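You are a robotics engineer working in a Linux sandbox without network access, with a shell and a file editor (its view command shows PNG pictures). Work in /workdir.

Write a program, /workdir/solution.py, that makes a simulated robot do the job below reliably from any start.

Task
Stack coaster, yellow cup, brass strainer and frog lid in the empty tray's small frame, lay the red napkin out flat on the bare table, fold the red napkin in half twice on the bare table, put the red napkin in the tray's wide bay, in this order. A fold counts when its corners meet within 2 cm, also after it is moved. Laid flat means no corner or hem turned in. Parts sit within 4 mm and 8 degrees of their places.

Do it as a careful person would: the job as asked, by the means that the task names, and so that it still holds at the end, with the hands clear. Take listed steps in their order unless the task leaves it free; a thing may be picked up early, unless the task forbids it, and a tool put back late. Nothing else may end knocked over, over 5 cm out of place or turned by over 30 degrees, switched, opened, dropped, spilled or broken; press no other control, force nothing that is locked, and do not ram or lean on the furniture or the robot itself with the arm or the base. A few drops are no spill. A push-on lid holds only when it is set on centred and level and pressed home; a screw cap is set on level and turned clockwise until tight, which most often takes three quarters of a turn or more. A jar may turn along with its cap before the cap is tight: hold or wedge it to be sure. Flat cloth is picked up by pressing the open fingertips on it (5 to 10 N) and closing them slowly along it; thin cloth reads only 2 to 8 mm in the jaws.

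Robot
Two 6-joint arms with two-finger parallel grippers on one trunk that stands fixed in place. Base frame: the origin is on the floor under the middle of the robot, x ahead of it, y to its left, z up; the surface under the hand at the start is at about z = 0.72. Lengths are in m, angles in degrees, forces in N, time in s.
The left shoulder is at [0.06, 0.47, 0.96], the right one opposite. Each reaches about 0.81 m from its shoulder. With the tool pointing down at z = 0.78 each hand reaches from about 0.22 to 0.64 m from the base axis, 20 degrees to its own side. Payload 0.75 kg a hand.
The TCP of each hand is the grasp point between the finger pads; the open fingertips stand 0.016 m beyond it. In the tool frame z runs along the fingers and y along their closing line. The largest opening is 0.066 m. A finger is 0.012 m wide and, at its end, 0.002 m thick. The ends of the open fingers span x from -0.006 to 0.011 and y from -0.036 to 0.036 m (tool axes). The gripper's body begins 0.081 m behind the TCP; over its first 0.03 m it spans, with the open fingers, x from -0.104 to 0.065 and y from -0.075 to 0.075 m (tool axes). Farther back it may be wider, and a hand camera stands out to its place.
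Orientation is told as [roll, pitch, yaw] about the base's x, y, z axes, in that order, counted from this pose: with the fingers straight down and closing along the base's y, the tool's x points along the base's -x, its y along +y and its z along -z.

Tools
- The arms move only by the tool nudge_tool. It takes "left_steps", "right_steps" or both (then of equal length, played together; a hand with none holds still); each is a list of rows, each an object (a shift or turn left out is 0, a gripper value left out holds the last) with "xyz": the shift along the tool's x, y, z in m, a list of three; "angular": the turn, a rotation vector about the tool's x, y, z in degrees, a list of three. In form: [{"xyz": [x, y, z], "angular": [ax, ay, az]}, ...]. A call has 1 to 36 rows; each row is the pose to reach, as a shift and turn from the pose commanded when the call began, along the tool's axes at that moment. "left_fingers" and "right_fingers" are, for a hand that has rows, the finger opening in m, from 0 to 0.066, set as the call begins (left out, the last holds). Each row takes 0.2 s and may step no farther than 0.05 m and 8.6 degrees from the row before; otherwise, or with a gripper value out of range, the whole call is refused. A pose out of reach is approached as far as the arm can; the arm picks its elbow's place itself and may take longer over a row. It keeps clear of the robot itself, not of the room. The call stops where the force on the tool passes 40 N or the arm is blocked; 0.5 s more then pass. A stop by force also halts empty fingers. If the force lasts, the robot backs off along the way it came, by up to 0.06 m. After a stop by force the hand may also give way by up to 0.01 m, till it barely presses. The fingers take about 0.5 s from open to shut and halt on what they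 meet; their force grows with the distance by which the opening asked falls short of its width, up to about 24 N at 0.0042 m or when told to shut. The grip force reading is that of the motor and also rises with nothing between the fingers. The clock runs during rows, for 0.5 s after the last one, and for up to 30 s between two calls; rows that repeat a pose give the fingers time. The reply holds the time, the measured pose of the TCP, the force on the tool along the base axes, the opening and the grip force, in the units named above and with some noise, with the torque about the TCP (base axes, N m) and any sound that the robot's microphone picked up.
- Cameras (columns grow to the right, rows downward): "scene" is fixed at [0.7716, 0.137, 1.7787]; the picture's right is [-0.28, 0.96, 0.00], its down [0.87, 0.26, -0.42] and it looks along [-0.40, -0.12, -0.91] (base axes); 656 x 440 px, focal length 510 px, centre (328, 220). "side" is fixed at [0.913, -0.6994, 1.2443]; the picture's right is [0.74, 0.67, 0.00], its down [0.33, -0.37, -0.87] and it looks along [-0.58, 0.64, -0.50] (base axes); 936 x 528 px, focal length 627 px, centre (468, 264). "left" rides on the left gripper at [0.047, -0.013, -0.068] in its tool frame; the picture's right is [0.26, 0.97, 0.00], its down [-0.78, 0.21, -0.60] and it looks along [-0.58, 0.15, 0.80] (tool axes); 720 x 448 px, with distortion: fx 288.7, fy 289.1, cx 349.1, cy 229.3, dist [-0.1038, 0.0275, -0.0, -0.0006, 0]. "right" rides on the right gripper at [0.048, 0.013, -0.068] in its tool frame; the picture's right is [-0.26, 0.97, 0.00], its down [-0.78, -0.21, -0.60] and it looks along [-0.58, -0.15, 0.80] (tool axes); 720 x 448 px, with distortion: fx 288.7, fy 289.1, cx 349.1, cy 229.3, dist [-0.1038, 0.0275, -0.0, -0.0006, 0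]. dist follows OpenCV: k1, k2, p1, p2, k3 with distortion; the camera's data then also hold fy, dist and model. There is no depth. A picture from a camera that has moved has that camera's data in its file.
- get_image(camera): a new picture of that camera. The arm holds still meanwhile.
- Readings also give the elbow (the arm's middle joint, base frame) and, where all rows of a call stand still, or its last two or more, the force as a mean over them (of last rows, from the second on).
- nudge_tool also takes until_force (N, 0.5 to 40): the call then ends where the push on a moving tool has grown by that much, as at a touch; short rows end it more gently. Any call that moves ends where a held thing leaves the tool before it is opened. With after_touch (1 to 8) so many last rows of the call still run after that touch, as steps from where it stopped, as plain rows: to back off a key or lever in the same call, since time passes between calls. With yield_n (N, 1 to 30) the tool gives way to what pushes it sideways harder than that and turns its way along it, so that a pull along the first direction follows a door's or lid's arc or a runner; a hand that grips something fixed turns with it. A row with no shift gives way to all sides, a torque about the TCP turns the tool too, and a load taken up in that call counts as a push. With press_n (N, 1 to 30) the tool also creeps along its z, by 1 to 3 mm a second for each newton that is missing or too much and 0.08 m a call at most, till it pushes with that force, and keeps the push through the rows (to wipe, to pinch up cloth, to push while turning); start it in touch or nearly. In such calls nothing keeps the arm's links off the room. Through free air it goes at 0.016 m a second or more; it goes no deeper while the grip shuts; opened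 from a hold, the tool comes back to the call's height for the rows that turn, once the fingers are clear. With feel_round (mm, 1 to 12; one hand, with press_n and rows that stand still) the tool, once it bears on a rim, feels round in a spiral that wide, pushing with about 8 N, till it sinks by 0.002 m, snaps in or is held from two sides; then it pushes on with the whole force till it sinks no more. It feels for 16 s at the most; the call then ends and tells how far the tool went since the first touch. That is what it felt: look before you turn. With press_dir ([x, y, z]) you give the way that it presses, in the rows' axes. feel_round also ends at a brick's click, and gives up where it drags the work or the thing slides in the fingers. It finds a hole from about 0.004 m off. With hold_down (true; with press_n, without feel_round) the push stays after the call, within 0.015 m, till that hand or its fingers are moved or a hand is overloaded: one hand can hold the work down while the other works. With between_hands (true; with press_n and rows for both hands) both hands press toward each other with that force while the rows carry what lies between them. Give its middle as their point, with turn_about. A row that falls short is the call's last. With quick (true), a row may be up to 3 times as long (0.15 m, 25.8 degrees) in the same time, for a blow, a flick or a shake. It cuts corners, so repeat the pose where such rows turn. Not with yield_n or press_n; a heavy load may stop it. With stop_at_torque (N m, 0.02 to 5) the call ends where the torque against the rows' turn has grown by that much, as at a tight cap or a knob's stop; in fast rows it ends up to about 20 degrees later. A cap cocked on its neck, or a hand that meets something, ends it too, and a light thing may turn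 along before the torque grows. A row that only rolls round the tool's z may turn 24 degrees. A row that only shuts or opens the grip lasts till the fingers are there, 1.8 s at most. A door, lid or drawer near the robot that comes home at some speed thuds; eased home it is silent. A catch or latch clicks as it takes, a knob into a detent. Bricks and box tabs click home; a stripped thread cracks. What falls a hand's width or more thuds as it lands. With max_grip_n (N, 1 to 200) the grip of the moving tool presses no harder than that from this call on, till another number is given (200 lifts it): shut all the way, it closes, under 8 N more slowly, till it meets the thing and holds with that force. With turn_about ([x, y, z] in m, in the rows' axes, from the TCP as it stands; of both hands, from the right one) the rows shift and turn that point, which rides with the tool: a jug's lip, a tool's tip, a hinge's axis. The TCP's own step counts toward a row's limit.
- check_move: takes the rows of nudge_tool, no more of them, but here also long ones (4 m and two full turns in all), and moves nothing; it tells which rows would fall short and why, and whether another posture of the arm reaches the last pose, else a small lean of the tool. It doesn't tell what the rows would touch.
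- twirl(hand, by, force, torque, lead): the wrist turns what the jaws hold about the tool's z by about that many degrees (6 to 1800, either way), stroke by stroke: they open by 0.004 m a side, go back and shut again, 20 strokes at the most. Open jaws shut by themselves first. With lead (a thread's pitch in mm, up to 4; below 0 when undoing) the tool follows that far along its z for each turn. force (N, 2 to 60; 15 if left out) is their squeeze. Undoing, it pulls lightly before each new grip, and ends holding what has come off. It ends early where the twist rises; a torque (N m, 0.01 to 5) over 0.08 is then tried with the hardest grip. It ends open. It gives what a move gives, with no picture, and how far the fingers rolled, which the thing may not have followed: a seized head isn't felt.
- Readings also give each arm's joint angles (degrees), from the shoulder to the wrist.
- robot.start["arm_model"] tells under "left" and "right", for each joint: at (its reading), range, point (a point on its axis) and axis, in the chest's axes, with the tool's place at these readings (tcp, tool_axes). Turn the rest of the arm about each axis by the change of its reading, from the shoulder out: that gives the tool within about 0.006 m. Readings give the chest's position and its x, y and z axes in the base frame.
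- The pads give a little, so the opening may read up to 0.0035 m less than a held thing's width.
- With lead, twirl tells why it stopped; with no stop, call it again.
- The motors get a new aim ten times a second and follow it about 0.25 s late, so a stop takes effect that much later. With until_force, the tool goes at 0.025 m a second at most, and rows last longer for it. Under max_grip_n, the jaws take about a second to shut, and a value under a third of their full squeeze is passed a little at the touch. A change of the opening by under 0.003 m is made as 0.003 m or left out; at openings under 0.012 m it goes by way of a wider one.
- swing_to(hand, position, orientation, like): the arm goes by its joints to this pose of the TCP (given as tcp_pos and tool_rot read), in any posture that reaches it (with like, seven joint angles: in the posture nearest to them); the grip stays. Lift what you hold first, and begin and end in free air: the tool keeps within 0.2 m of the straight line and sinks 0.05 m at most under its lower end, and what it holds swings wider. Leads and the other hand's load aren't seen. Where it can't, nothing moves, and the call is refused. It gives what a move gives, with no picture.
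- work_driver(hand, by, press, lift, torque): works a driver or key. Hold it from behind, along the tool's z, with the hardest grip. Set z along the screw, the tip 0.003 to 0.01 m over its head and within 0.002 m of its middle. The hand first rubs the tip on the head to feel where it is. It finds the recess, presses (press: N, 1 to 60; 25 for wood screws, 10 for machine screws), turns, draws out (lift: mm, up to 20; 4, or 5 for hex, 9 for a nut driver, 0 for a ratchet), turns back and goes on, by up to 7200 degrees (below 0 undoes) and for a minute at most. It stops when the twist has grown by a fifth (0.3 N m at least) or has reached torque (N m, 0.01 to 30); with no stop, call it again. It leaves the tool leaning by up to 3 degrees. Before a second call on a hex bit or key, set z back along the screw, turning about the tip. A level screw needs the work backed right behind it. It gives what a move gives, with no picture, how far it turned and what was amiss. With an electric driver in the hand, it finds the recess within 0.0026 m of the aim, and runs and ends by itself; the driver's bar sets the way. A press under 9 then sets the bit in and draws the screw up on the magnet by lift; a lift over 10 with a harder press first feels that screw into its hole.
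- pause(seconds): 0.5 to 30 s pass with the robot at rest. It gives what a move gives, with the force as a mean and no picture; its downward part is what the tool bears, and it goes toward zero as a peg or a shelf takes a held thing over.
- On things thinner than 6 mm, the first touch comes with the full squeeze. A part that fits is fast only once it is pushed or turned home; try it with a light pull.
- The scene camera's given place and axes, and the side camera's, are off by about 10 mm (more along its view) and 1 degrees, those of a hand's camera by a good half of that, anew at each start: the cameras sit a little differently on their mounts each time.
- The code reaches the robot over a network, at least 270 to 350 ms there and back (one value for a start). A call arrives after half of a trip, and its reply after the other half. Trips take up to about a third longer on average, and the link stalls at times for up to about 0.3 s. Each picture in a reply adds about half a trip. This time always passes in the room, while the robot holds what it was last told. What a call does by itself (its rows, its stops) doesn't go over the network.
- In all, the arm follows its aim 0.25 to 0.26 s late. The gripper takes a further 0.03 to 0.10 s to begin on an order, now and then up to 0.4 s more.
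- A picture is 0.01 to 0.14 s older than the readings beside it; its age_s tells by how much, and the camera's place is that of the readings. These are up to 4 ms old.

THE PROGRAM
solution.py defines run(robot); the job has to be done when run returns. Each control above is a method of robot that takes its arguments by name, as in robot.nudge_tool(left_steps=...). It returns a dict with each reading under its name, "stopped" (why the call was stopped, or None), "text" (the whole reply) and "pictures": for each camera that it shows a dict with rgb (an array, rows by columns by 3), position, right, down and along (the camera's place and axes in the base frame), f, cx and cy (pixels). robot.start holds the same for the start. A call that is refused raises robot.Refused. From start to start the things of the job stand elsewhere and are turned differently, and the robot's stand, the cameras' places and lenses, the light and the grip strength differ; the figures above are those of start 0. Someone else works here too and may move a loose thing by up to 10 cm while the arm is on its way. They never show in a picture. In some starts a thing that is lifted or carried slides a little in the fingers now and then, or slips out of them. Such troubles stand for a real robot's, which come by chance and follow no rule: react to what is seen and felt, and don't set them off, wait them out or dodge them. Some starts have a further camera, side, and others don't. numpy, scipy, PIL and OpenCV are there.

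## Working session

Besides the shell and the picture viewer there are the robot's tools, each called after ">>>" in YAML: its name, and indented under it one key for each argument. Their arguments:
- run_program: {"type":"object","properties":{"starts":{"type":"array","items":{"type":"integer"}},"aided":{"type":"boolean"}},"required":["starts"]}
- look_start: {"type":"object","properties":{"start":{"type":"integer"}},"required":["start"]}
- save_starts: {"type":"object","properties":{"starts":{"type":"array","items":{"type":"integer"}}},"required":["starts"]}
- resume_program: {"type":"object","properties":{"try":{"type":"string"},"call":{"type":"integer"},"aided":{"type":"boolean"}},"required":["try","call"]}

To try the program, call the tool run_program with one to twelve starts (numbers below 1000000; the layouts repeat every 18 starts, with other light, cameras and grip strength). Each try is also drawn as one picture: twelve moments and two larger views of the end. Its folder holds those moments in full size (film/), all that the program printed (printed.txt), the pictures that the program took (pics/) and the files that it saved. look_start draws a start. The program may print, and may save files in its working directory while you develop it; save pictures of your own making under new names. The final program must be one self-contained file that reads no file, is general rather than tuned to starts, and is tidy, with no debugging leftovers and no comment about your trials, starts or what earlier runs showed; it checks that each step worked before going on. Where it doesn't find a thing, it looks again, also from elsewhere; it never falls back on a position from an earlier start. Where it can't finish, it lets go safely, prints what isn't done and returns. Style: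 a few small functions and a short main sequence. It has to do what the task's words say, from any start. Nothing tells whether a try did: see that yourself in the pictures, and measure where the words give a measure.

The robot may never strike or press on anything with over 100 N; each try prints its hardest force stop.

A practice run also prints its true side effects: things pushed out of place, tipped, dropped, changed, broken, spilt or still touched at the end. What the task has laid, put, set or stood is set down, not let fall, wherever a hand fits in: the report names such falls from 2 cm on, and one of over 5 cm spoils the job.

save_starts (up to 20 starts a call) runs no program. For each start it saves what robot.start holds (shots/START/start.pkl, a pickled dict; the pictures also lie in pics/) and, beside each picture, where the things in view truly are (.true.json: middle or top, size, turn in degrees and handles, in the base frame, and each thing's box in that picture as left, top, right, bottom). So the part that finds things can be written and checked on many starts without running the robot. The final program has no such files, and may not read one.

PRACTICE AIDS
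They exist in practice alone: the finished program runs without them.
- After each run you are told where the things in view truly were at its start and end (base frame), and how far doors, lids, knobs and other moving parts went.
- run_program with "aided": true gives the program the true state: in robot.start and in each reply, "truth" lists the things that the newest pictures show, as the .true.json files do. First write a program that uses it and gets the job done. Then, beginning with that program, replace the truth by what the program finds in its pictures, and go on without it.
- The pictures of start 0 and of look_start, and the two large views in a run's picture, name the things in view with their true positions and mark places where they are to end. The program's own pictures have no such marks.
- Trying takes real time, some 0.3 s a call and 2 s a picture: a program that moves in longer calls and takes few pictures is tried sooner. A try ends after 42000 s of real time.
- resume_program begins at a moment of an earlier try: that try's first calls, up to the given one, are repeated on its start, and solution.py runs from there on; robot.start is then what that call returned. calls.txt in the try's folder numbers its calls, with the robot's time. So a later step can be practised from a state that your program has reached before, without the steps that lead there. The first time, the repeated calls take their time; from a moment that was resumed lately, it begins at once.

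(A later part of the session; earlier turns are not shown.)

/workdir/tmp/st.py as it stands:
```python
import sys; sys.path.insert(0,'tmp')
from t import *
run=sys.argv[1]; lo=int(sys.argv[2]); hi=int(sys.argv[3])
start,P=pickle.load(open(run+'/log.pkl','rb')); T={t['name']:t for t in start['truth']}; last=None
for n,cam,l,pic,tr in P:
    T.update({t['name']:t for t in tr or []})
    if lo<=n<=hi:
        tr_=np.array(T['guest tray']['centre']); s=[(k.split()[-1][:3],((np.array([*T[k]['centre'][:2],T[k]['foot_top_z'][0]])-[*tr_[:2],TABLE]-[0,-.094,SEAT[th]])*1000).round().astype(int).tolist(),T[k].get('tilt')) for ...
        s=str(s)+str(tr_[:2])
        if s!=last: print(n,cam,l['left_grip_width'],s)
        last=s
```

```bash
cd /workdir && cat build.sh dev/st.py dev/pt.py dev/x36.py dev/x39.py dev/log2.py dev/var.py dev/x21.py
```

```text
#!/bin/sh
# usage: build.sh [dev main]; without argument: the final program
cd /workdir
if [ -n "$1" ]; then cat src/*.py dev/hooks.py "$@" > solution.py; else cat src/*.py > solution.py; fi
python3 -m py_compile solution.py && wc -l solution.py
# ---- states and cloth logging
def skey(r): return f"/workdir/states/{r['t']:.1f}_{r['left_joint angles'][0]:.0f}_{r['right_joint angles'][1]:.0f}.pkl"
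def save(rig,tag,**extra):
    R=SPY[0]; rig.stay(rig.arms); M=(*rig.arms,rig.stand)
    pickle.dump(dict(err=[a.error for a in M],poses=[th.pose for th in THINGS],boxes=rig.room.boxes,edge=rig.room.edge,woods=[a.wood for a in M],model=R.start['arm_model'],n=R.n,tag=tag,extra=extra,floor=[a.floor for a in rig.arms],play=[a.play for a in rig.arms],sent=[a.sent for a in rig.arms]),open(skey(R.last),'wb'))
    log('RES state',tag,R.n)
def begin(robot,force=None):
    R=Spy(robot); SPY.append(R)
    if R.start['t']<1: return R,Rig(R),None,{}
    import glob
    key=lambda f:np.array([float(x) for x in f.split('/')[-1][:-4].split('_')])
    fs=sorted(glob.glob('/workdir/states/*.pkl'),key=lambda f:np.abs(key(f)-key(skey(R.start))).sum())
    if force: fs=glob.glob(f'/workdir/states/{force}*.pkl')
    log('state file',fs[0],skey(R.start))
    S=pickle.load(open(fs[0],'rb')); R.start=dict(R.start); R.start['arm_model']=S['model']; rig=Rig(R); R.n=S['n']
    for a,e,w in zip((*rig.arms,rig.stand),S['err'],S['woods']): a.error,a.wood=e,w
    for th,p in zip(THINGS,S['poses']): th.put(p)
    for a,p,s in zip(rig.arms,S.get('play',[]),S.get('sent',[])):
        if not force: a.play,a.sent=p,s
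    for a,f in zip(rig.arms,S.get('floor',[])): a.floor=f
    rig.room.boxes,rig.room.edge=S['boxes'],S['edge']
    return R,rig,S['tag'],S['extra']
HAS={}
def tc(pic=True):
    """true corners in the model's frame"""
    R=SPY[0]
    if pic:
        if HAS.get('side',True):
            try: R.get_image(camera='side')
            except Exception: HAS['side']=False; R.n-=0
        if not HAS.get('side',True): R.get_image(camera='scene')
    if 'red napkin' not in R.T: return np.zeros((4,3))
    g=(TRAY.place-tfoot(TRAY))*[1,1,0]
    return np.array(R.T['red napkin']['own_corners'])+np.nan_to_num(g)
def tn(): t=SPY[0].T.get('red napkin',{}); return t.get('lies_open'),t.get('top_z')
def sloc(st,v): v=np.asarray(v); return mm([v@st.along,v@st.across,v[2]])
def nearest(c,p): return int(np.argmin(norm((c-p)[:,:2])))
def wide(c): return int(max(norm(a-b) for a in c for b in c)*1000)
TOPS=[]
def top(view,mid,h=.003,r=.16):
    x,y=np.meshgrid(np.arange(r,-r,-r/150),np.arange(r,-r,-r/150),indexing='ij'); pts=np.dstack([x+mid[0],y+mid[1],0*x+TABLE+h])
    im=sample(view.rgb,view.project(pts)).copy(); TOPS.append(im); cv2.imwrite(f'top{len(TOPS):02d}.png',im[...,::-1])
def pointing(tip,h,slope,roll): return hand_pose(tip,h,90-slope)@frame(turn(UP*np.radians(roll)))
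def shovel(low,h,slope,roll,w=OPEN):
    return pointing(np.array(low)+(toward(h)*np.sin(np.radians(slope))+UP*np.cos(np.radians(slope)))*(w/2+.002),h,slope,roll)
def lowtip(a): return min([apply(a.pose,[0,s*(a.width/2+.002),0]) for s in (1,-1)],key=lambda q:q[2])
def inhand(a,p): return mm((p-a.tip)@a.pose[:3,:3])
def jj(a): return np.degrees(a.joints[3:]).round().astype(int).tolist()
def scoop(R,rig,a,edge,h,slope,roll,Q,idx):
    """edge: point on the hem where the finger goes in"""
    F=lambda d,z,w=OPEN:{a:shovel(edge+toward(h)*d+UP*z,h,slope,roll,w)}; back=Q.get('back',.012); c0=tc(False); z=Q.get('zc',-.002)
    rel=lambda:((lowtip(a)-edge)@level([0,0,0],h)[:3,:3]*1000).round(1).tolist(); L=[]
    rig.move(F(-back,.03),speed=.06); rig.move(F(-back,.012),speed=.04); rig.move(F(-back,z),speed=.02,free=False); L.append(rel())
    for d in Q.get('ds',(.008,.024)):
        rig.move(F(d,z),speed=Q.get('speed',.03),free=False); R.get_image(camera=a.side); L.append((rel(),mm((tc(False)-c0)[idx])))
    rig.stay([a],grip=0,max_grip_n=200); c=tc(); log('RES scoop',a.side[0],*L); log('RES   w',a.width,'tip',loc(a.tip-edge,h),'moved',mm((c-c0)[idx]),'in',[inhand(a,p) for p in c[idx]],jj(a))
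GV=(.002,15,20,15)
def hem_at(rig,site,s,z,turn_=60,half=.121,lean=10):
    return {a:site@hand_pose([s,half*k,z],-turn_*k,lean) for a,k in zip(rig.arms,(1,-1))}
def cf(R,rig,Q):
    c=tc(); o=HAS['o1']; L,Rr=rig.arms; near={L:o[0],Rr:o[2]}; far={L:o[1],Rr:o[3]}; S={L:1,Rr:-1}; N=[o[0],o[2]]; F=[o[1],o[3]]; side=Q.get('side',1)
    if not pinch_corners(rig,{a:(at_height(c[near[a]],.003),heading(c.mean(0)-c[near[a]])) for a in S}): raise Trouble('no cloth')
    c1=tc(); log('RES held',[a.width for a in S],[inhand(a,c1[near[a]]) for a in S],mm([norm(L.tip-Rr.tip),norm(c[N[0]]-c[N[1]])]))
    site=level(at_height([Q.get('xs',.425),Q.get('ys',.04)],0),-15*side); inv=np.linalg.inv(site); half=Q.get('half',.121); hd=Q.get('hd',55)
    H=lambda s,z,t=hd:hem_at(rig,site,s,z,t,half); LC=lambda p:mm(apply(inv,p))
    rig.steer(lifted(now(S),.03),give=GV,speed=.08); P0=now(S)
    rig.steer({a:shifted(P0[a],[.02,0,.1]) for a in S},{a:shifted(between(P0[a],H(-.1,.03)[a],.4),UP*.19) for a in S},H(-.11,.29),give=GV,speed=.12); c=tc(); log('RES hang',LC(c[F]))
    rig.steer(*[H(*p) for p in Q.get('p2',[(-.105,.25),(-.065,.228),(.005,.19),(.09,.135),(.165,.075)])],give=GV,speed=.09); c=tc(); log('RES far',LC(c[F]),[show(a.pose) for a in S])
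    xB={a:apply(inv,c[far[a]])[0] for a in S}; m={a:np.clip(xB[a]+.04,-.005,.04)*Q.get('mk',.7) for a in S}; more={a:np.clip(max(0,*xB.values())-xB[a],0,.05) for a in S}; r0=Q.get('r',.136)
    HH=lambda s,z:{a:H(s+more[a],z)[a] for a in S}; rig.steer(HH(.165,.075),HH(.18,.05),give=GV,speed=.07); c=tc(); log('RES far2',LC(c[F])); xB={a:apply(inv,c[far[a]])[0] for a in S}
    def arc(ang,dr=0): return {a:H(xB[a]+.138+(r0+dr-m[a])*np.cos(np.radians(ang)),(r0+dr-m[a])*np.sin(np.radians(ang)))[a] for a in S}
    rig.steer(arc(80,-.03),arc(94),give=GV,speed=.07); c=tc(); log('RES peel',LC(c[F]),mm(list(m.values())))
    rig.steer(arc(115,-.012),arc(140,-.02),give=GV,speed=.07); cB=c=tc(); R.get_image(camera='scene'); log('RES back',LC(c[F]),[inhand(a,c[near[a]]) for a in S])
    E=lambda c:[mm((c[near[a]]-c[far[a]])@site[:3,:3]) for a in S]
    def over(c): return level(at_height(c[F].mean(0),0),heading(c[F[0]]-c[F[1]])-90)
    G=lambda c,s,z:hem_at(rig,over(c),s,z,45,half); s1=Q.get('s1',.014)
    rig.steer(G(c,s1+.025,.05),G(c,s1+.014,.025),give=GV,speed=.06); c=tc(); R.get_image(camera='left'); R.get_image(camera='right'); log('RES near',E(c),'B moved',mm((c-cB)[F]))
    z1=Q.get('z1',.008); g=rig.ease([G(c,s1,z1)],GV)[0][0]; rig.lower(g,hover=.008,within=.002)
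    c=tc(); log('RES down',E(c),'B moved',mm((c-cB)[F]),[mm(a.tip-p[:3,3]) for a,p in g.items()])
    rig.stay(rig.arms,grip=Q.get('open',.04)); c=tc(); log('RES open',E(c))
    rig.steer(lifted(now(S),.07),give=FREE,speed=.06); R.get_image(camera='left'); R.get_image(camera='right')
    ol=overview(rig); c=tc(); log('RES F1',E(c),'B',LC(c[F]),tn()); top(rig.look(),ol.middle)
    HAS['pairs']=[[o[0],o[1]],[o[2],o[3]]]; save(rig,'c1',o1=o,pairs=HAS['pairs'])
def strip(side):
    """true frame of the strip: origin at the grasped open corner, u along, v toward the crease"""
    c=tc(False); far,near=HAS['pairs'][::side]; D=c[near].mean(0); u=unit((c[far].mean(0)-D)*[1,1,0]); v=np.cross(u,UP)*side
    return at_height(D,0),u,v,near,far
def ridge(R,rig,Q):
    side=Q.get('side',1); B,A=rig.arms[::side]; c0=tc(); D,u,v,near,far=strip(side); UV=lambda p:mm(np.asarray(p)@np.array([u,v,UP]).T)
    w=Q.get('w',.064); e=max((c0[near]-D)@u)+w/2+Q.get('e',.014); inset=max((c0[near]-D)@v)+Q.get('inset',.019); p=at_height(D+u*e+v*inset,.004)
    goal=cheapest(rig,A,[(abs(l-Q.get('lean',5))+3*abs(t),edge_pose(p,heading(v)+t,l)) for l in range(-20,41,5) for t in range(-15,16,5)],w)
    log('RES ridge',show(goal),UV(c0[near]-D),mm([e,inset])); f=Q.get('force',10)
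    rig.travel({A:shifted(goal,UP*.04)},over=.1,grip=w,max_grip_n=200); land(rig,A,goal,f)
    for n in Q.get('ws',(.052,.04,.028,.016)): bear_down(rig,{A:(goal[:3,3]-A.tip)*.8},f,n)
    if Q.get('shut',1): rig.stay([A],grip=0)
    c=tc(); log('RES  shut',A.width,UV((c-c0)[near]),UV(A.tip-goal[:3,3]))
    if Q.get('unload',1): rig.move({A:shifted(A.pose,UP*.012)},speed=.04); log('RES  unloaded',UV(A.tip-goal[:3,3]))
    rig.stay([A],grip=Q.get('wo',.03))
    mid=A.tip; rig.steer(lifted(now([A]),.06),give=FREE,speed=.06); c=tc(); R.get_image(camera=A.side); log('RES  left',UV((c-c0)[near]),UV((c-c0)[far]),tn())
    HAS['ridge']=(at_height(D+u*((mid-D)@u)+v*min((c[near]-D)@v),0),u,v); rig.steer({A:shifted(A.pose,v*.06-u*.1+UP*.04)},give=FREE)
def sc(R,rig,Q):
    side=Q.get('side',1); A,B=rig.arms[::side]; edge,u,v=HAS['ridge']; c0=tc(False); near,far=strip(side)[3:]; UV=lambda p:mm(np.asarray(p)@np.array([u,v,UP]).T)
    w,slope,h=Q.get('wg',.05),Q.get('slope',33),heading(v)+Q.get('skew',0); z=Q.get('zc',.003)
    F=lambda d,zz,a=0:{A:shovel(edge+u*(a-.0025)+v*d+UP*zz,h,slope,90*side,w)}
    h=next((h-side*t for t in range(0,31,5) if rig.room.arm_strain(A,np.array([shovel(edge+v*d+UP*z,h-side*t,slope,90*side,w) for d in (-.015,.03)]),w)[1][:,:5].max()<0),h); log('RES heading',round(heading(v)),round(h),mm(edge))
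    rig.travel(F(-.02,.05),over=.12,grip=w); rig.move(F(-.015,.02),speed=.06); rig.move(F(-.012,.01),speed=.04); tc(); R.get_image(camera=A.side); L=[UV(lowtip(A)-edge)]
    rig.move(F(-.008,z),speed=.02,free=False); L.append(UV(lowtip(A)-edge))
    for d,a in Q.get('ds',((.012,0),(.026,0))):
        rig.move(F(d,z,a),speed=Q.get('speed',.03),free=False); R.get_image(camera=A.side); L.append((UV(lowtip(A)-edge),UV((tc()-c0)[near])))
    log('RES scoop',*L); rig.stay([A],grip=0,max_grip_n=200); c=tc(); R.get_image(camera=A.side)
    log('RES   w',A.width,'tip',UV(A.tip-edge),'moved',UV((c-c0)[near]),'in',[inhand(A,p) for p in c[near]],jj(A))
def tilted(tip,yaw,to,tilt,lean=0): return frame(turn(-toward(to+90)*np.radians(tilt))@hand_pose(tip,yaw,lean)[:3,:3],tip)
def mg(R,rig,Q):
    side=Q.get('side',1); A,B=rig.arms[::side]; edge,u,v=HAS['ridge']; c0=tc(False); near,far=strip(side)[3:]; UV=lambda p:mm(np.asarray(p)@np.array([u,v,UP]).T)
    guess=at_height(edge-u*.04+v*.14,0); rig.travel({B:aimed(guess,heading(u),20,.09)},grip=.04); ol=Outline(rig.look(B),guess,.07,.006)
    rim=ol.rim[ol.real&(norm((ol.rim-guess)[:,:2])<.06)]; end=min(rim[rim@v>max(rim@v)-.025]@u); out=max(rim[rim@u<end+.035]@v); M=at_height(u*end+v*out,0); log('RES M',UV(M-edge))
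    w,tilt=Q.get('wM',.04),Q.get('tilt',20)
    def P(d,z,lean):
        g=tilted([0,0,0],heading(u),heading(-v),tilt,lean); low=min([apply(g,[x,y*(w/2+.002),0]) for x in (-.006,.011) for y in (1,-1)],key=lambda q:q[2])
        return shifted(g,M+u*Q.get('along',.016)+v*d+UP*z-low)
    lean=next((l for l in range(0,46,5) if rig.room.arm_strain(B,P(.012,0,l)[None],w)[1].max()<-.002),45)
    rig.steer({B:P(.012,.03,lean)},give=GV); rig.lower({B:P(.008,.001,lean)},hover=.012,within=.003); rig.move({B:P(-Q.get('deep',.004),.001,lean)},speed=.04,free=False); tc()
    rig.stay([B],grip=0,max_grip_n=200); c=tc(); R.get_image(camera=B.side); log('RES M pinch',B.width,lean,UV(B.tip-M),UV(B.tip-A.tip),'moved',UV((c-c0)[near]))
    if not has_cloth(A,B): raise Trouble('no cloth')
def pt(R,rig,Q):
    side=Q.get('side',1); A,B=rig.arms[::side]; edge,u,v=HAS['ridge']; c0=c=tc(); near,far=strip(side)[3:]; UV=lambda p:mm(np.asarray(p)@np.array([u,v,UP]).T); hv=heading(v); hu=heading(u)
    ih=c[near].mean(0)-A.tip; ear=Q.get('ear',np.hypot(ih@u,ih[2]*.8)); depth=max(-ih@v,.01); log('RES ear',mm([ear,depth])); span=Q.get('span',.135)-depth-.012; slope0=Q.get('slope',33); s1=Q.get('s1',42)
    def st(T,a,z,f,dm=0):
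        """T: target corner; a: how far the held corner is short of it"""
        p=at_height(T,z)-u*a+v*depth; tipA=p-u*ear*(2*f-1); tipB=p+v*span-u*(.016*(2*f-1)+dm)
        return {A:pointing(tipA,hv,slope0+(s1-slope0)*min(1,2*f),side*(90-180*f)),B:tilted(tipB+UP*.004,hu-side*Q.get('yawM',170)*f,heading(tipB-B.shoulder),Q.get('leanM',20))}
    T0=c[far].mean(0); drag=Q.get('drag',.1); T=T0-u*drag; Ln=(T0-c[near].mean(0))@u
    rig.steer(lifted(now(rig.arms),.03),give=GV,speed=.06)
    rig.steer(st(T,.275-drag,.075,.1),st(T,.27-drag+Q.get('more',.0),.135,.3),give=GV,speed=.07); c=tc(); log('RES up',UV((c-c0)[far]),[inhand(A,p) for p in c[near]],[a.width for a in rig.arms],UV(A.tip-c[far].mean(0)))
    for k,way in enumerate(Q.get('arc',[[(.15,.125,.45),(.105,.105,.6)],[(.065,.08,.78),(.035,.05,.92)],[(.012,.028,1)],[(0,.016,1)]])):
        T=c[far].mean(0); rig.steer(*[st(T,*p) for p in way],give=GV,speed=.06); c=tc(); log('RES turn',k,UV((c-c0)[far]),UV(c[near]-c[far].mean(0)),[show(a.pose) for a in rig.arms])
        if k==1: R.get_image(camera='scene')
    E=lambda c:UV(c[far+near]-at_height(c[far].mean(0),0)); R.get_image(camera=A.side); R.get_image(camera=B.side)
    rig.stay([B],grip=.03); rig.steer({B:shifted(B.pose,v*.01+UP*.05)},speed=.06,give=FREE); c=tc(); log('RES M open',E(c))
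    rig.stay([A],grip=Q.get('op',.016)); c=tc(); log('RES open',E(c))
    rig.steer({A:shifted(A.pose,-v*.03+UP*.008)},speed=.04,give=GV); rig.steer(lifted(now([A]),.07),give=FREE); c=tc(); log('RES out',E(c))
    ol=overview(rig); c=tc(); log('RES F2',E(c),wide(c),tn()); top(rig.look(),ol.middle,.006,.12); save(rig,'c2',o1=HAS['o1'],pairs=HAS['pairs'])
def run(robot):
    Q=popq(); R,rig,tag,X=begin(robot); HAS.update(rig=rig,**X)
    try:
        for f in Q.get('do','f1').split(): globals()[f](R,rig,Q)
    except Trouble as e: log('RES Trouble',e); tc()
    except Exception: log('RES Error',traceback.format_exc()[-600:])
    dump(R)
def ps(R,rig,Q):
    side=Q.get('side',1); A,B=rig.arms[::side]
    for q in Q.get('qs',[{}]):
        c0=tc(); D,u,v,near,far=strip(side); UV=lambda p:mm(np.asarray(p)@np.array([u,v,UP]).T); cu,cv=(c0[near]-D)@u,(c0[near]-D)@v; log('RES pair',UV(c0[near]-D),q)
        lean,hb=q.get('lean',40),heading(u)+side*q.get('yb',15); e=max(cu)+q.get('push',.022)
        PB=lambda a,z,l=lean:{B:edge_pose(at_height(D+u*a+v*(max(cv)+q.get('inset',.014)),z),hb,l)}; low=lambda:apply(B.pose,[.011,0,0])
        w,slope,h=q.get('wg',.05),q.get('slope',33),heading(v)-side*q.get('skew',10); z=q.get('zc',.003); edge=at_height(D+u*(e+q.get('es',.028))+v*max(cv),0)
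        F=lambda d,zz:{A:shovel(edge-u*.0025+toward(h)*d+UP*zz,h,slope,90*side,w)}
        rig.travel({**F(-.035,.04),**PB(min(cu)-.02,.04)},over=.12,grip=w); rig.move(F(-.025,.015),speed=.06)
        rig.move(PB(min(cu)-.02,.015),grip=.016,speed=.05); rig.move(PB(min(cu)-.018,q.get('zb',.001)),speed=.03,free=False); L=[UV(low()-D)]
        rig.move(PB(e,q.get('zb',.001)),speed=.03,free=False); L.append(UV(low()-D)); c=tc(); R.get_image(camera=A.side); log('RES push',*L,UV((c-c0)[near]),UV((c-c0)[far]),tn())
        edge=edge+u*((low()-D)@u-e); rig.move(F(-.016,.01),speed=.04); L=[UV(lowtip(A)-edge)]
        ok=rig.move(F(-.01,z),speed=.02,free=False); L.append(UV(lowtip(A)-edge))
        ok=rig.move(F(q.get('d1',.02),z),speed=.03,free=False); R.get_image(camera=A.side); L.append((ok,UV(lowtip(A)-edge),UV((tc()-c0)[near])))
        rig.move(PB(e-.03,.004),PB(e-.05,.04),speed=.05); R.get_image(camera=A.side); L.append(UV((tc()-c0)[near]))
        if q.get('d2'): rig.move(F(q['d2'],z),speed=.03,free=False)
        log('RES scoop',*L); rig.stay([A],grip=0,max_grip_n=200); c=tc(); R.get_image(camera=A.side)
        log('RES   w',A.width,'tip',UV(A.tip-edge),'moved',UV((c-c0)[near]),'in',[inhand(A,p) for p in c[near]],jj(A)); HAS['ridge']=(edge,u,v)
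        p0=A.pose; rig.move({A:shifted(p0,UP*.04)},speed=.05); c=tc(); R.get_image(camera=A.side); R.get_image(camera=B.side); log('RES   lifted',[inhand(A,p) for p in c[near]],mm(c[near][:,2]-TABLE)); rig.move({A:p0},speed=.05)
        if min(c[near][:,2])>TABLE+.015 and not q.get('test'): return
        rig.stay([A],grip=.03); rig.move(F(-.03,.012),speed=.04); rig.steer(lifted(now([A]),.06),give=FREE)
    raise Trouble('no pair')
def h_draw(r,rig,o,site): c=tc(); log('RES heap',mm(c-site),tn())
wrapfn('draw_out',h_draw)
def h_shake(r,rig,o,site): c=tc(); log('RES shake',mm(c-site),tn()); top(look_over(rig),c.mean(0),r=.22)
wrapfn('shake_out',h_shake)
def h_far(r,rig,o,site): log('RES  far',[(a.side[0],mm(g[:2,3]),show(g)) for a,g in r.items()])
wrapfn('far_grips',h_far)
def h_near(r,rig,o): c=tc(False); log('RES  near',r and [(nearest(c,t[0]),mm([min(norm((c-t[0])[:,:2]))])) for t in r])
wrapfn('near_hem',h_near)
def rectof(o):
    (_,wh,a)=cv2.minAreaRect(o.rim[:,:2].astype(np.float32)); c=o.corners(); return mm(sorted(wh)),round(wrap(a,90)),round(o.area/wh[0]/wh[1],2),mm(norm(c-np.roll(c,1,0)))
_lo=look_over
def look_over(rig): HAS['view']=_lo(rig); return HAS['view']
def h_over(r,rig,h=None):
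    HAS['ol']=r; log('RES  overview',round(r.area,4),*rectof(r),tn())
wrapfn('overview',h_over)
def h_close(r,rig,corners,w):
    c=tc(False); log('RES  close',r and [(a.side[0],nearest(c,t[0]),mm(t[0]-c[nearest(c,t[0])]),round(t[1])) for a,t in r.items()])
wrapfn('close_ups',h_close)
def h_sweep(r,rig,goals,w):
    c=tc(); c=c[HAS['o1']] if w>.06 else c
    log('RES  sweep',r,[(a.side[0],a.width,show(g),mm(a.tip-g[:3,3]),[mm((p-a.tip)@a.pose[:3,:3]) for p in c if norm(p-a.tip)<.05]) for a,g in goals.items()])
wrapfn('sweep',h_sweep)
def h_spread(r,rig,site): c=tc(); log('RES  spread',sides(c),tn())
wrapfn('spread',h_spread)
def h_trail(r,rig,site): log('RES  trails',r)
wrapfn('trails_flat',h_trail)
def sv(t,**X):
    save(HAS['rig'],t,o1=HAS.get('o1'),**X)
    if P.get('stop')==t: raise Trouble('stop')
def h_lay(r,rig):
    r=HAS['ol'].corners(); c=tc(False); o=[nearest(c,p) for p in r]; HAS['o1']=[o[k] for k in (0,3,1,2)]; c=c[o]
    log('RES laid',o,mm(norm(c-np.roll(c,1,0))),mm(norm(c-np.roll(c,2,0))[:2]),mm(c[:,2]-TABLE),tn()); shot()
TOPS=[]
def top(view,mid,h=.003,r=.16):
    x,y=np.meshgrid(np.arange(r,-r,-r/150),np.arange(r,-r,-r/150),indexing='ij'); pts=np.dstack([x+mid[0],y+mid[1],0*x+TABLE+h])
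    im=sample(view.rgb,view.project(pts)).copy(); TOPS.append(im); cv2.imwrite(f'top{len(TOPS):02d}.png',im[...,::-1])
def shot(): top(HAS['view'],HAS['ol'].middle)
def mtilt(a): return round(float(np.degrees(np.arcsin(a.pose[2,1]))),1)
def DBG(n,*a):
    rig=HAS['rig']
    if n=='before':
        goals,w=a; ax=unit(goals[rig.left][:3,1]*[1,1,0]); HAS['ax']=ax=ax*np.sign(ax[0]+ax[1]); c=HAS['c0']=tc(); L,R_=rig.arms; HAS['tl']={x:[mtilt(x)] for x in rig.arms}
        HAS['own']=own=(L,L,R_,R_) if abs(ax[0])>.7 else [max(rig.arms,key=lambda x:goals[x][0,3])]*4; log('RES  before',mm([(c[i]-goals[x][:3,3])@ax for i,x in zip(HAS['o1'],own)]))
    if n=='stage':
        for x in rig.arms: HAS['tl'][x].append(mtilt(x))
        log('RES   st',[mm((x.tip-g[:3,3])@g[:3,:2]) for x,g in a[0].items()])
    if n=='land': log('RES   land',a[0].side[0],mm((a[0].tip-a[1][:3,3])@a[1][:3,:3]),mtilt(a[0]))
    if n=='drawn': log('RES  drawn',a[0].side[0],mm(a[1]))
    if n=='grips': log('RES  grips',a[0],mm([a[1],norm(a[2][0]-a[2][1])]))
    if n=='down': HAS['end']=a[0]; log('RES  down',a[0][:2].round(3),mm([norm(rig.left.tip-rig.right.tip)]),[show(x.pose) for x in rig.arms],[x.width for x in rig.arms])
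def h_f1(r,rig):
    c=tc(); o=HAS['o1']; log('RES F1',r,'T-B left',mm(c[o[1]]-c[o[0]]),'right',mm(c[o[3]]-c[o[2]])); shot()
def h_pl(r,rig,goals,*_):
    c=tc(); ax=HAS['ax']; o=HAS['o1']; log('RES  tilts',*HAS['tl'].values())
    log('RES pinch',[round(a.width*1000,1) for a in rig.arms],'hand',mm([(a.tip-g[:3,3])@ax for a,g in goals.items()]),'moved',mm((c-HAS['c0'])[o]@ax),'now',mm([(c[i]-x.tip)@ax for i,x in zip(o,HAS['own'])]))
wrapfn('pinch_line',h_pl)
def dfz(c,out,side):
    q=((c[HAS['o1']]-at_height(c.mean(0),0))@level([0,0,0],out)[:3,:3]).T
    return f"3D {wide(c)} xy {wide(c*[1,1,0])} diag {mm(q[0])} fan {mm(q[1]*side)} z {mm(q[2])}"
def h_f2(r,rig,side): log('RES F2',r,side,dfz(tc(),45*side,side)); shot()
def h_sq(r,rig,side): log('RES SQ',r,dfz(tc(),45,side)); shot()
def dg(c,o,yaw): return mm((c[HAS['o1']]-o)@level([0,0,0],yaw)[:3,:3])
def h_oc(r,rig,arm,g,out): c=tc(False); log('RES  corner',r is not None and (mm(r-g)[:2],dg(c,r,out)))
wrapfn('open_corner',h_oc)
def h_lift(r,rig,arm,side): c=tc(); log('RES  lifted',r,wide(c),arm.width,[mm((p-arm.tip)@arm.pose[:3,:3]) for p in c[HAS['o1']]])
wrapfn('lift_packet',h_lift)
def h_stow(r,rig):
    top(HAS['view'],apply(TRAY.pose,[0,.02,0]),.01); c=tc(); t=SPY[0].T['red napkin']; g=(TRAY.place-tfoot(TRAY))*[1,1,0]; bay=apply(TRAY.pose,[0,.044,0])
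    b=(np.array(t['corners'])+g-bay)[:,:2]; log('RES STOW',dfz(c,-45,1),'box',mm(b.min(0)),mm(b.max(0)),tn())
wrapfn('stow',h_stow)
def staged(name,hook,tag):
    wrapfn(name,hook); f=globals()[name]
    def g(rig,*a):
        r=f(rig,*a)
        if r is None or r: sv(tag,args=a)
        return r
    globals()[name]=g
staged('lay_out',h_lay,'laid'); staged('fold_once',h_f1,'t1'); staged('fold_again',h_f2,'t2'); staged('square_up',h_sq,'sq')
VAR=dict(y1=[.045,.045,-.045],iron=[0,1],tries=[2])
def variant(robot):
    r=np.random.default_rng(int(robot.start['pictures']['scene']['rgb'].sum())); return {k:v[int(r.integers(len(v)))] for k,v in VAR.items()}
def run(robot):
    P.update(popq() if robot.start['t']>1 else variant(robot)); log('RES P',P)
    R,rig,tag,X=begin(robot,P.get('force')); HAS.update(rig=rig,o1=X.get('o1'))
    try:
        if tag is None:
            survey(rig)
            for p in PARTS: stack(rig,p)
            park(rig); rig.look(); log('RES final',[trel(p)[:2] for p in PARTS]); sv('stacked'); tag='stacked'
        if P.get('shake'): shake_out(rig,overview(rig),lay_site(rig.room)); tag='stacked'
        if tag=='t1':
            side=1 if overview(rig).middle[1]>0 else -1; X['args']=(side,); tag='t2' if fold_again(rig,side) else 'stacked'
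        if tag=='t2': tag='sq' if square_up(rig,*X.get('args',(X.get('side'),))) else 'stacked'
        if tag!='sq': fold_napkin(rig)
        stow(rig)
    except Trouble as e: log('RES Trouble',e); tc()
    except Exception: log('RES Error',traceback.format_exc()[-600:])
    dump(R)
```

```bash
cd /workdir && cat dev/hooks.py; grep ^RES runs/185_start77/dev.txt | tail -22 | cut -c1-330; echo; grep ^RES runs/187_start77/dev.txt | cut -c1-330; cat tmp/zz.py tmp/cs.py
```

```text
# ---- dev hooks
import sys, re, pickle, os, time, builtins, traceback
np.set_printoptions(precision=4,suppress=True,linewidth=200)
T0=time.time(); LOGF=open('dev.txt','w')
def log(*a):
    print(*a,file=LOGF); LOGF.flush()
class Spy:
    def __init__(s,robot):
        s.r=robot; s.start=robot.start; s.Refused=robot.Refused; s.n=0; s.T={}; s.last=robot.start; s.see(robot.start); s.pics=[]
    def see(s,r):
        for t in r.get('truth',[]) or []: s.T[t['name']]=t
    def nudge_tool(s,**k):
        s.n+=1; r=s.r.nudge_tool(**k); s.see(r); s.last=r
        hs=[h for h in ('left','right') if h+'_steps' in k]
        log(f"#{s.n} t={r['t']} rt={time.time()-T0:.0f}",len(k[hs[0]+'_steps']),{a:b for a,b in k.items() if 'steps' not in a},*[f"{h[0]}:{r[h+'_tcp_pos']}{r[h+'_tool_rot']} F{r[h+'_force']} w{r[h+'_grip_width']}" for h in hs],r['stopped'] or '',[l for l in r['text'].split('\n') if not re.match(r't:|(left|right)_(tcp_pos|tool_rot|force|torque|grip_width|grip_force|joint angles|elbow):|chest |stops so|\w+ joints allow',l)] or '')
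        return r
    def get_image(s,**k):
        s.n+=1; r=s.r.get_image(**k); s.see(r); log(f'#{s.n} pic',k)
        s.pics.append((s.n,k['camera'],{a:b for a,b in s.last.items() if a not in('pictures','arm_model')},{a:b for a,b in r['pictures'][k['camera']].items() if a!='rgb'},r.get('truth')))
        return r
    def __getattr__(s,a):
        def f(**k):
            s.n+=1; r=getattr(s.r,a)(**k); log(f'#{s.n}',a,r['text'][:300] if a=='check_move' else ''); return r
        return f
def load_cal(rig,run):
    for arm in rig.arms:
        p=pickle.load(open(f'/workdir/{run}/p2_{arm.side}.pkl','rb'))[0]
        arm.error=np.r_[p[:6],p[18:21],p[6:12]]
        arm.error[4]+=p[16]*0.0
def nap(R,*cams):
    for c in cams or ['scene']: R.get_image(camera=c)
    t=R.T['red napkin']; log('NAP',t['own_corners'],t['lies_open'],t['top_z']); return np.array(t['own_corners'])
JL=[]
_move=Rig.move
def _spy_move(self,*st,**k):
    pre={a:(a.joints.copy(),a.play.copy()) for a in st[0]}; ok=_move(self,*st,**k)
    for a,g in st[-1].items():
        log('   miss',a.side[0],((a.tip-g[:3,3])*1000).round(1))
    return ok
Rig.move=_spy_move
def devrig(robot,run='runs/003_start0',start=0):
    R=Spy(robot)
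    if 'arm_model' not in R.start:
        log('no arm model'); R.start=dict(R.start); R.start['arm_model']=pickle.load(open(f'/workdir/shots/{start}/start.pkl','rb'))['arm_model']
    rig=Rig(R)
    if run: load_cal(rig,run)
    import glob,json
    T={t['name']:t for f in glob.glob(f'/workdir/shots/{start}/pics/*.true.json') for t in json.load(open(f))['things']}
    t=np.array(T['guest tray']['centre']); d=T['bamboo dish']; room=rig.room
    room.put('tray',t,[.095,.14,.008]); room.put('stack',[t[0],t[1]-.0915,.775],[.026,.026,.055])
    room.put('dish',d['centre'],[.086,.086,.011],d['yaw']); room.put('crate',[t[0]+.115+.2,t[1]+.04+.2,.875],[.2,.2,.155])
    return R,rig
def diag(c,i):
    d=unit(unit((c[i-1]-c[i])*[1,1,0])+unit((c[(i+1)%4]-c[i])*[1,1,0])); return d
def sides(c): return (norm((c-np.roll(c,-1,0))[:,:2])*1000).round(), (norm((c-np.roll(c,2,0))[:2,:2])*1000).round()
def hview(R,arm): return View(R.get_image(camera=arm.side)['pictures'][arm.side],arm)
def redpts(v,h=.002):
    t=v.tints-v.mount.wood; m=((t[...,0]-t[...,1]>.3)&(v.rgb[...,0]>50)&(t[...,1]<.05)).astype(np.uint8); m=cv2.morphologyEx(m,cv2.MORPH_OPEN,np.ones((3,3)))
    cs=cv2.findContours(m,cv2.RETR_EXTERNAL,cv2.CHAIN_APPROX_NONE)[0]
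    return v.ground(max(cs,key=cv2.contourArea)[:,0],h)
def popq():
    L=open('/workdir/dev/q.txt').read().strip().split('\n'); open('/workdir/dev/q.txt','w').write('\n'.join(L[1:])+'\n'); log('RES Q',L[0]); return eval(L[0])
EDGE=.011; FLOOR={'left':.0005,'right':.005}
def cpose(p,yaw,lean):
    g=hand_pose(np.zeros(3),yaw,lean); return shifted(g,np.array(p)-apply(g,[EDGE,0,0]))
def spose(a,corner,yaw,lean,bite,z=0):
    for le in np.arange(lean,61,2.):
        inn=min(.017,.003/np.tan(np.radians(max(le,1))))
        g=cpose(at_height(np.array([corner[0],corner[1],0])+toward(yaw)*(bite-inn),FLOOR[a.side]+z),yaw,le)
        if norm(apply(g,[0,0,-.216])-a.shoulder)<.572: return g
    log('RES FAR',a.side,corner,yaw,z); return g
def up(G,z): return {a:shifted(g,UP*z) for a,g in G.items()}
def dsweep(R,rig,G,w=.05,press=6,pic=False,**k):
    rig.move(up(G,.06),up(G,.02),grip=w); rig.move(up(G,-.001),speed=.05,free=False)
    for a,g in G.items():
        d0=(a.tip-g[:3,3])*1000
        rig.press(a,press,3); d1=(a.tip-g[:3,3])*1000
        if pic: R.get_image(camera=a.side)
        rig.press(a,press,2,0)
        log('RES sweep',a.side,d0.round(),d1.round(),((a.tip-g[:3,3])*1000).round(),'w',a.width)
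        if pic: R.get_image(camera=a.side)
    return all(a.width>.0006 for a in G)
def pair(rig,mid,psi,half,z,lean,bite=.023,spread=45):
    """poses that put the held corners at mid +- half across heading psi"""
    mid=np.array([mid[0],mid[1],0]); le=lean if np.ndim(lean) else (lean,lean)
    return {a:spose(a,mid+s*half*toward(psi+90),psi-s*spread,l,bite,z) for a,s,l in zip(rig.arms,(1,-1),le)}
def seecorner(R,a,guess,yaw,h=.004,r=.05):
    P=redpts(hview(R,a),h); P=P[norm((P-guess)[:,:2])<r]; p=P[np.argmin(P@toward(yaw))]; log('RES see',a.side,((p-guess)*1000).round()[:2]); return p
def scenepts(R):
    return redpts(View(R.get_image(camera='scene')['pictures']['scene'],Stand()))
def span(rig): return norm(rig.left.tip-rig.right.tip)
def rpose(a,p,yaw,lean):
    """nearest pose in reach"""
    best=None
    for dy in (0,10,-10,20,-20,30,-30,40,-40):
        for le in np.arange(lean,50,3.):
            g=hand_pose(p,yaw+dy,le)
            if norm(apply(g,[0,0,-.216])-a.shoulder)<.57:
                cost=abs(dy)+1.2*(le-lean)
                if best is None or cost<best[0]: best=(cost,g)
                break
    if best is None: log('RES FAR',a.side,p); return g
    return best[1]
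def tips(rig,mid,psi,half,z,lean,spread=45):
    return {a:rpose(a,at_height(np.array([*mid[:2],0])+s*half*toward(psi+90),z+FLOOR[a.side]),psi-s*spread,lean) for a,s in zip(rig.arms,(1,-1))}
def spread4(c): return (max(norm(a-b) for a in c for b in c)*1000).round(), ((c-c.mean(0))*1000).round().tolist()
def tilted(tip,yaw,to,tilt):
    """heading yaw, fingers tilted toward heading `to`"""
    return frame(turn(-toward(to+90)*np.radians(tilt))@hand_pose(tip,yaw)[:3,:3],tip)
def mm(v): return (np.asarray(v)*1000).round().astype(int).tolist()
def loc(v,psi): return mm(np.asarray(v)@level([0,0,0],psi)[:3,:3])
def show(P):
    z=P[:3,2]; return f"hd{heading(P[:3,1])-90:.0f} t{np.degrees(np.arccos(min(1,-z[2]))):.0f}>{heading(z):.0f}"
_ease=Rig.ease
def _spy_ease(self,st,*a,**k):
    e,w=_ease(self,st,*a,**k); log('RES  STRAIN' if w>.003 and sys._getframe(1).f_code.co_name=='steer' else '   ease',round(w*1000,1),[show(p) for p in e[-1].values()]); return e,w
Rig.ease=_spy_ease
def rolled(a,low,h,tilt,w,cam=1):
    """lower fingertip at low, pointing toward heading h"""
    v=toward(h)*np.cos(np.radians(tilt))+UP*np.sin(np.radians(tilt))
    return tilted(np.array(low)+v*(w/2+.002),h+90*cam,h,tilt)
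NAMES={'guest tray':TRAY,'bamboo dish':DISH,'wooden coaster':COASTER,'yellow guest cup':CUP,'brass strainer':STRAINER,'frog lid':LID}

TN={v:k for k,v in NAMES.items()}; SPY=[]
def tfoot(th):
    t=SPY[0].T.get(TN[th]); return np.array([*t['centre'][:2],t['foot_top_z'][0]]) if t else np.full(3,np.nan)
def trel(th):
    """true foot relative to the true seat"""
    t=SPY[0].T.get(TN[th]); return mm(tfoot(th)-tfoot(TRAY)-[0,-.094,SEAT[th]]),t.get('tilt'),round(wrap(t['yaw']+90,180),1) if th is COASTER else ''
def wrapfn(name,after):
    f=globals()[name]
    def g(*a,**k):
        try: r=f(*a,**k)
        except Trouble as e: log('RES',name,'Trouble',e); raise
        try: after(r,*a,**k)
        except Exception: log('RES hookerr',traceback.format_exc()[-300:])
        return r
    globals()[name]=g
def dump(R): pickle.dump(({k:v for k,v in R.start.items() if k!='pictures'},R.pics),open('log.pkl','wb'))
RES near [[25, -9, 27], [18, 8, 30]] B moved [[-2, 1, 0], [1, 1, 0]]
RES down [[20, -9, 5], [5, 10, 12]] B moved [[-14, 4, 0], [2, 0, 0]] [[1, -2, 1], [2, 0, 1]]
RES open [[12, -9, 1], [4, 5, 6]]
RES F1 [[12, -9, 1], [4, 5, 6]] B [[-12, 150, 1], [2, -124, 1]] (0.49, 0.743)
RES state c1 248
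RES pair [[3, 2, 7], [-3, -2, 1]]
RES heading -13 -13 [403, -61, 720]
RES scoop [-4, -13, 9] [-2, -7, 3] ([-2, 9, 3], [[-2, 2, 3], [3, 12, -1]]) ([-2, 20, 3], [[-2, 13, 0], [1, 24, -1]])
RES   w 0.002 tip [-3, 35, 26] moved [[3, 20, 25], [1, 5, 0]] in [[-9, -3, -16], [-16, -40, -15]] [-73, 46, 20]
RES M [-37, 128, 0]
RES M pinch 0.0018 30 [27, -15, 12] [-8, 78, -13] moved [[-1, 1, -1], [0, 0, 0]]
RES ear [15, 25]
RES up [[-80, -15, 0], [-80, -14, 0]] [[-9, -3, -16], [19, -56, 145]] [0.002, 0.0018] [-178, 44, 138]
RES turn 0 [[-80, -15, 0], [-80, -14, 0]] [[-101, 24, 123], [-143, 140, 3]] ['hd1 t48>-12', 'hd-22 t20>45']
RES turn 1 [[-80, -15, 0], [-80, -14, 0]] [[-34, 26, 66], [-124, 135, 24]] ['hd57 t37>-17', 'hd-85 t34>51']
RES turn 2 [[-80, -16, 0], [-79, -14, 0]] [[-16, 21, 40], [-100, 131, 37]] ['hd69 t32>-17', 'hd-100 t39>50']
RES turn 3 [[-75, -16, 2], [-77, -14, 0]] [[-9, 23, 29], [-84, 132, 40]] ['hd69 t31>-19', 'hd-102 t45>54']
RES M open [[-4, 3, 2], [4, -3, 1], [3, 29, 25], [-51, 167, 18]]
RES open [[-4, 3, 2], [4, -3, 1], [-4, 20, 23], [-51, 167, 16]]
RES out [[-4, 4, 2], [4, -4, 1], [15, 20, 17], [-46, 168, 16]]
RES F2 [[-4, 4, 2], [4, -4, 1], [15, 20, 17], [-46, 168, 16]] 179 (0.24, 0.764)
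RES state c2 303

RES Q dict(do='ps mg pt',wM=.032,deep=.002,qs=[dict(),dict(push=.032,zb=-.001),dict(push=.032,zb=-.001,es=.04,zc=.001)])
RES pair [[3, 2, 7], [-3, -2, 1]] {}
RES push [-18, 16, 1] [26, 16, 0] [[42, -1, -4], [30, 0, -1]] [[0, 0, 0], [0, 0, 0]] (0.46, 0.751)
RES scoop [1, -15, 10] [0, -10, 3] (True, [-9, 19, 3], [[29, 15, -1], [32, 4, -1]]) [[7, 11, 7], [11, 2, 0]]
RES   w 0.0014 tip [-10, 35, 26] moved [[4, 14, 10], [9, 0, 0]] in [[-40, -15, -7], [-43, -38, -13]] [-93, 34, 34]
RES   lifted [[-35, -29, -6], [-45, -63, 6]] [36, 1]
RES pair [[-1, 7, 2], [1, -7, 1]] {'push': 0.032, 'zb': -0.001}
RES push [-18, 21, 1] [33, 21, 1] [[57, -7, 0], [48, 4, 0]] [[0, 0, 0], [0, 0, 0]] (0.45, 0.753)
RES scoop [0, -16, 10] [-2, -9, 2] (True, [-7, 18, 2], [[52, 23, -2], [48, 27, -1]]) [[31, -3, -1], [29, 18, 0]]
RES   w 0.0022 tip [-9, 33, 25] moved [[24, 0, 17], [34, 24, 10]] in [[-34, -20, -20], [-20, -23, -10]] [-94, 34, 35]
RES   lifted [[-33, -15, -22], [-22, -19, -15]] [58, 51]
RES M [-89, 129, 0]
RES M pinch 0.0018 35 [25, -19, 9] [-50, 73, -21] moved [[-1, 1, 0], [-2, 1, 1]]
RES ear [24, 29]
RES up [[-150, -63, 0], [-152, -64, 0]] [[-37, -12, -21], [-14, -27, -6]] [0.002, 0.0018] [-109, 89, 134]
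RES turn 0 [[-198, -104, 0], [-199, -105, 0]] [[-60, 77, 144], [-75, 80, 127]] ['hd1 t48>-11', 'hd-22 t21>43']
RES turn 1 [[-184, -106, 0], [-183, -104, 0]] [[-36, 36, 85], [-55, 45, 84]] ['hd47 t42>-10', 'hd-78 t20>48']
RES turn 2 [[-183, -112, 0], [-187, -113, 0]] [[-4, 32, 60], [-18, 44, 56]] ['hd57 t40>12', 'hd-93 t15>50']
RES turn 3 [[-179, -115, 2], [-186, -115, 0]] [[-1, 19, 45], [-11, 25, 42]] ['hd67 t40>27', 'hd-91 t15>73']
RES  STRAIN 7.1 ['hd-92 t15>72']
RES Trouble no clear way for the arms
import sys,glob
from PIL import Image,ImageDraw
import numpy as np
# zz.py RUN cols gamma n:box ...
r=sorted(glob.glob(f'runs/{sys.argv[1]}*'))[0]; cols=int(sys.argv[2]); g=float(sys.argv[3]); A=sys.argv[4:]; w=1400//cols; h=w*3//4; W=Image.new('RGB',(w*cols,h*((len(A)+cols-1)//cols))); box=None
for i,a in enumerate(A):
    n,*b=a.split(':'); box=eval(b[0]) if b else box; f=glob.glob(f'{r}/pics/{n}_*.png')[0]
    m=Image.fromarray(((np.asarray(Image.open(f).convert('RGB').crop(box).resize((w,h),Image.LANCZOS))/255.)**g*255).astype('uint8')); ImageDraw.Draw(m).text((3,3),n,fill=(0,255,0)); W.paste(m,(i%cols*w,i//cols*h))
W.save('tmp/v.png')
import sys,glob
from PIL import Image,ImageDraw
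# cs.py RUN N [cols] [box]: the last N side (cropped) and hand pictures
r=sorted(glob.glob(f'runs/{sys.argv[1]}_*'))[0]; n=int(sys.argv[2]); cols=int(sys.argv[3]) if len(sys.argv)>3 else 4
pat=sys.argv[4].split('|') if len(sys.argv)>4 else ['side','left','right']
box=eval(sys.argv[5]) if len(sys.argv)>5 else (370,190,690,410)
fs=[f for f in sorted(glob.glob(r+'/pics/*.png')) if any(p in f.split('/')[-1] for p in pat)][-n:]
w=1500//cols; h=w*11//16; W=Image.new('RGB',(w*cols,h*((len(fs)+cols-1)//cols)))
for i,f in enumerate(fs):
    m=Image.open(f); m=m.crop(box) if 'side' in f else m.crop((200,60,520,280)) if 'scene' in f else m
    m=m.resize((w,h),Image.LANCZOS); ImageDraw.Draw(m).text((3,3),f.split('/')[-1][:-4],fill=(0,255,0)); W.paste(m,(i%cols*w,i//cols*h))
W.save('tmp/v.png')
```

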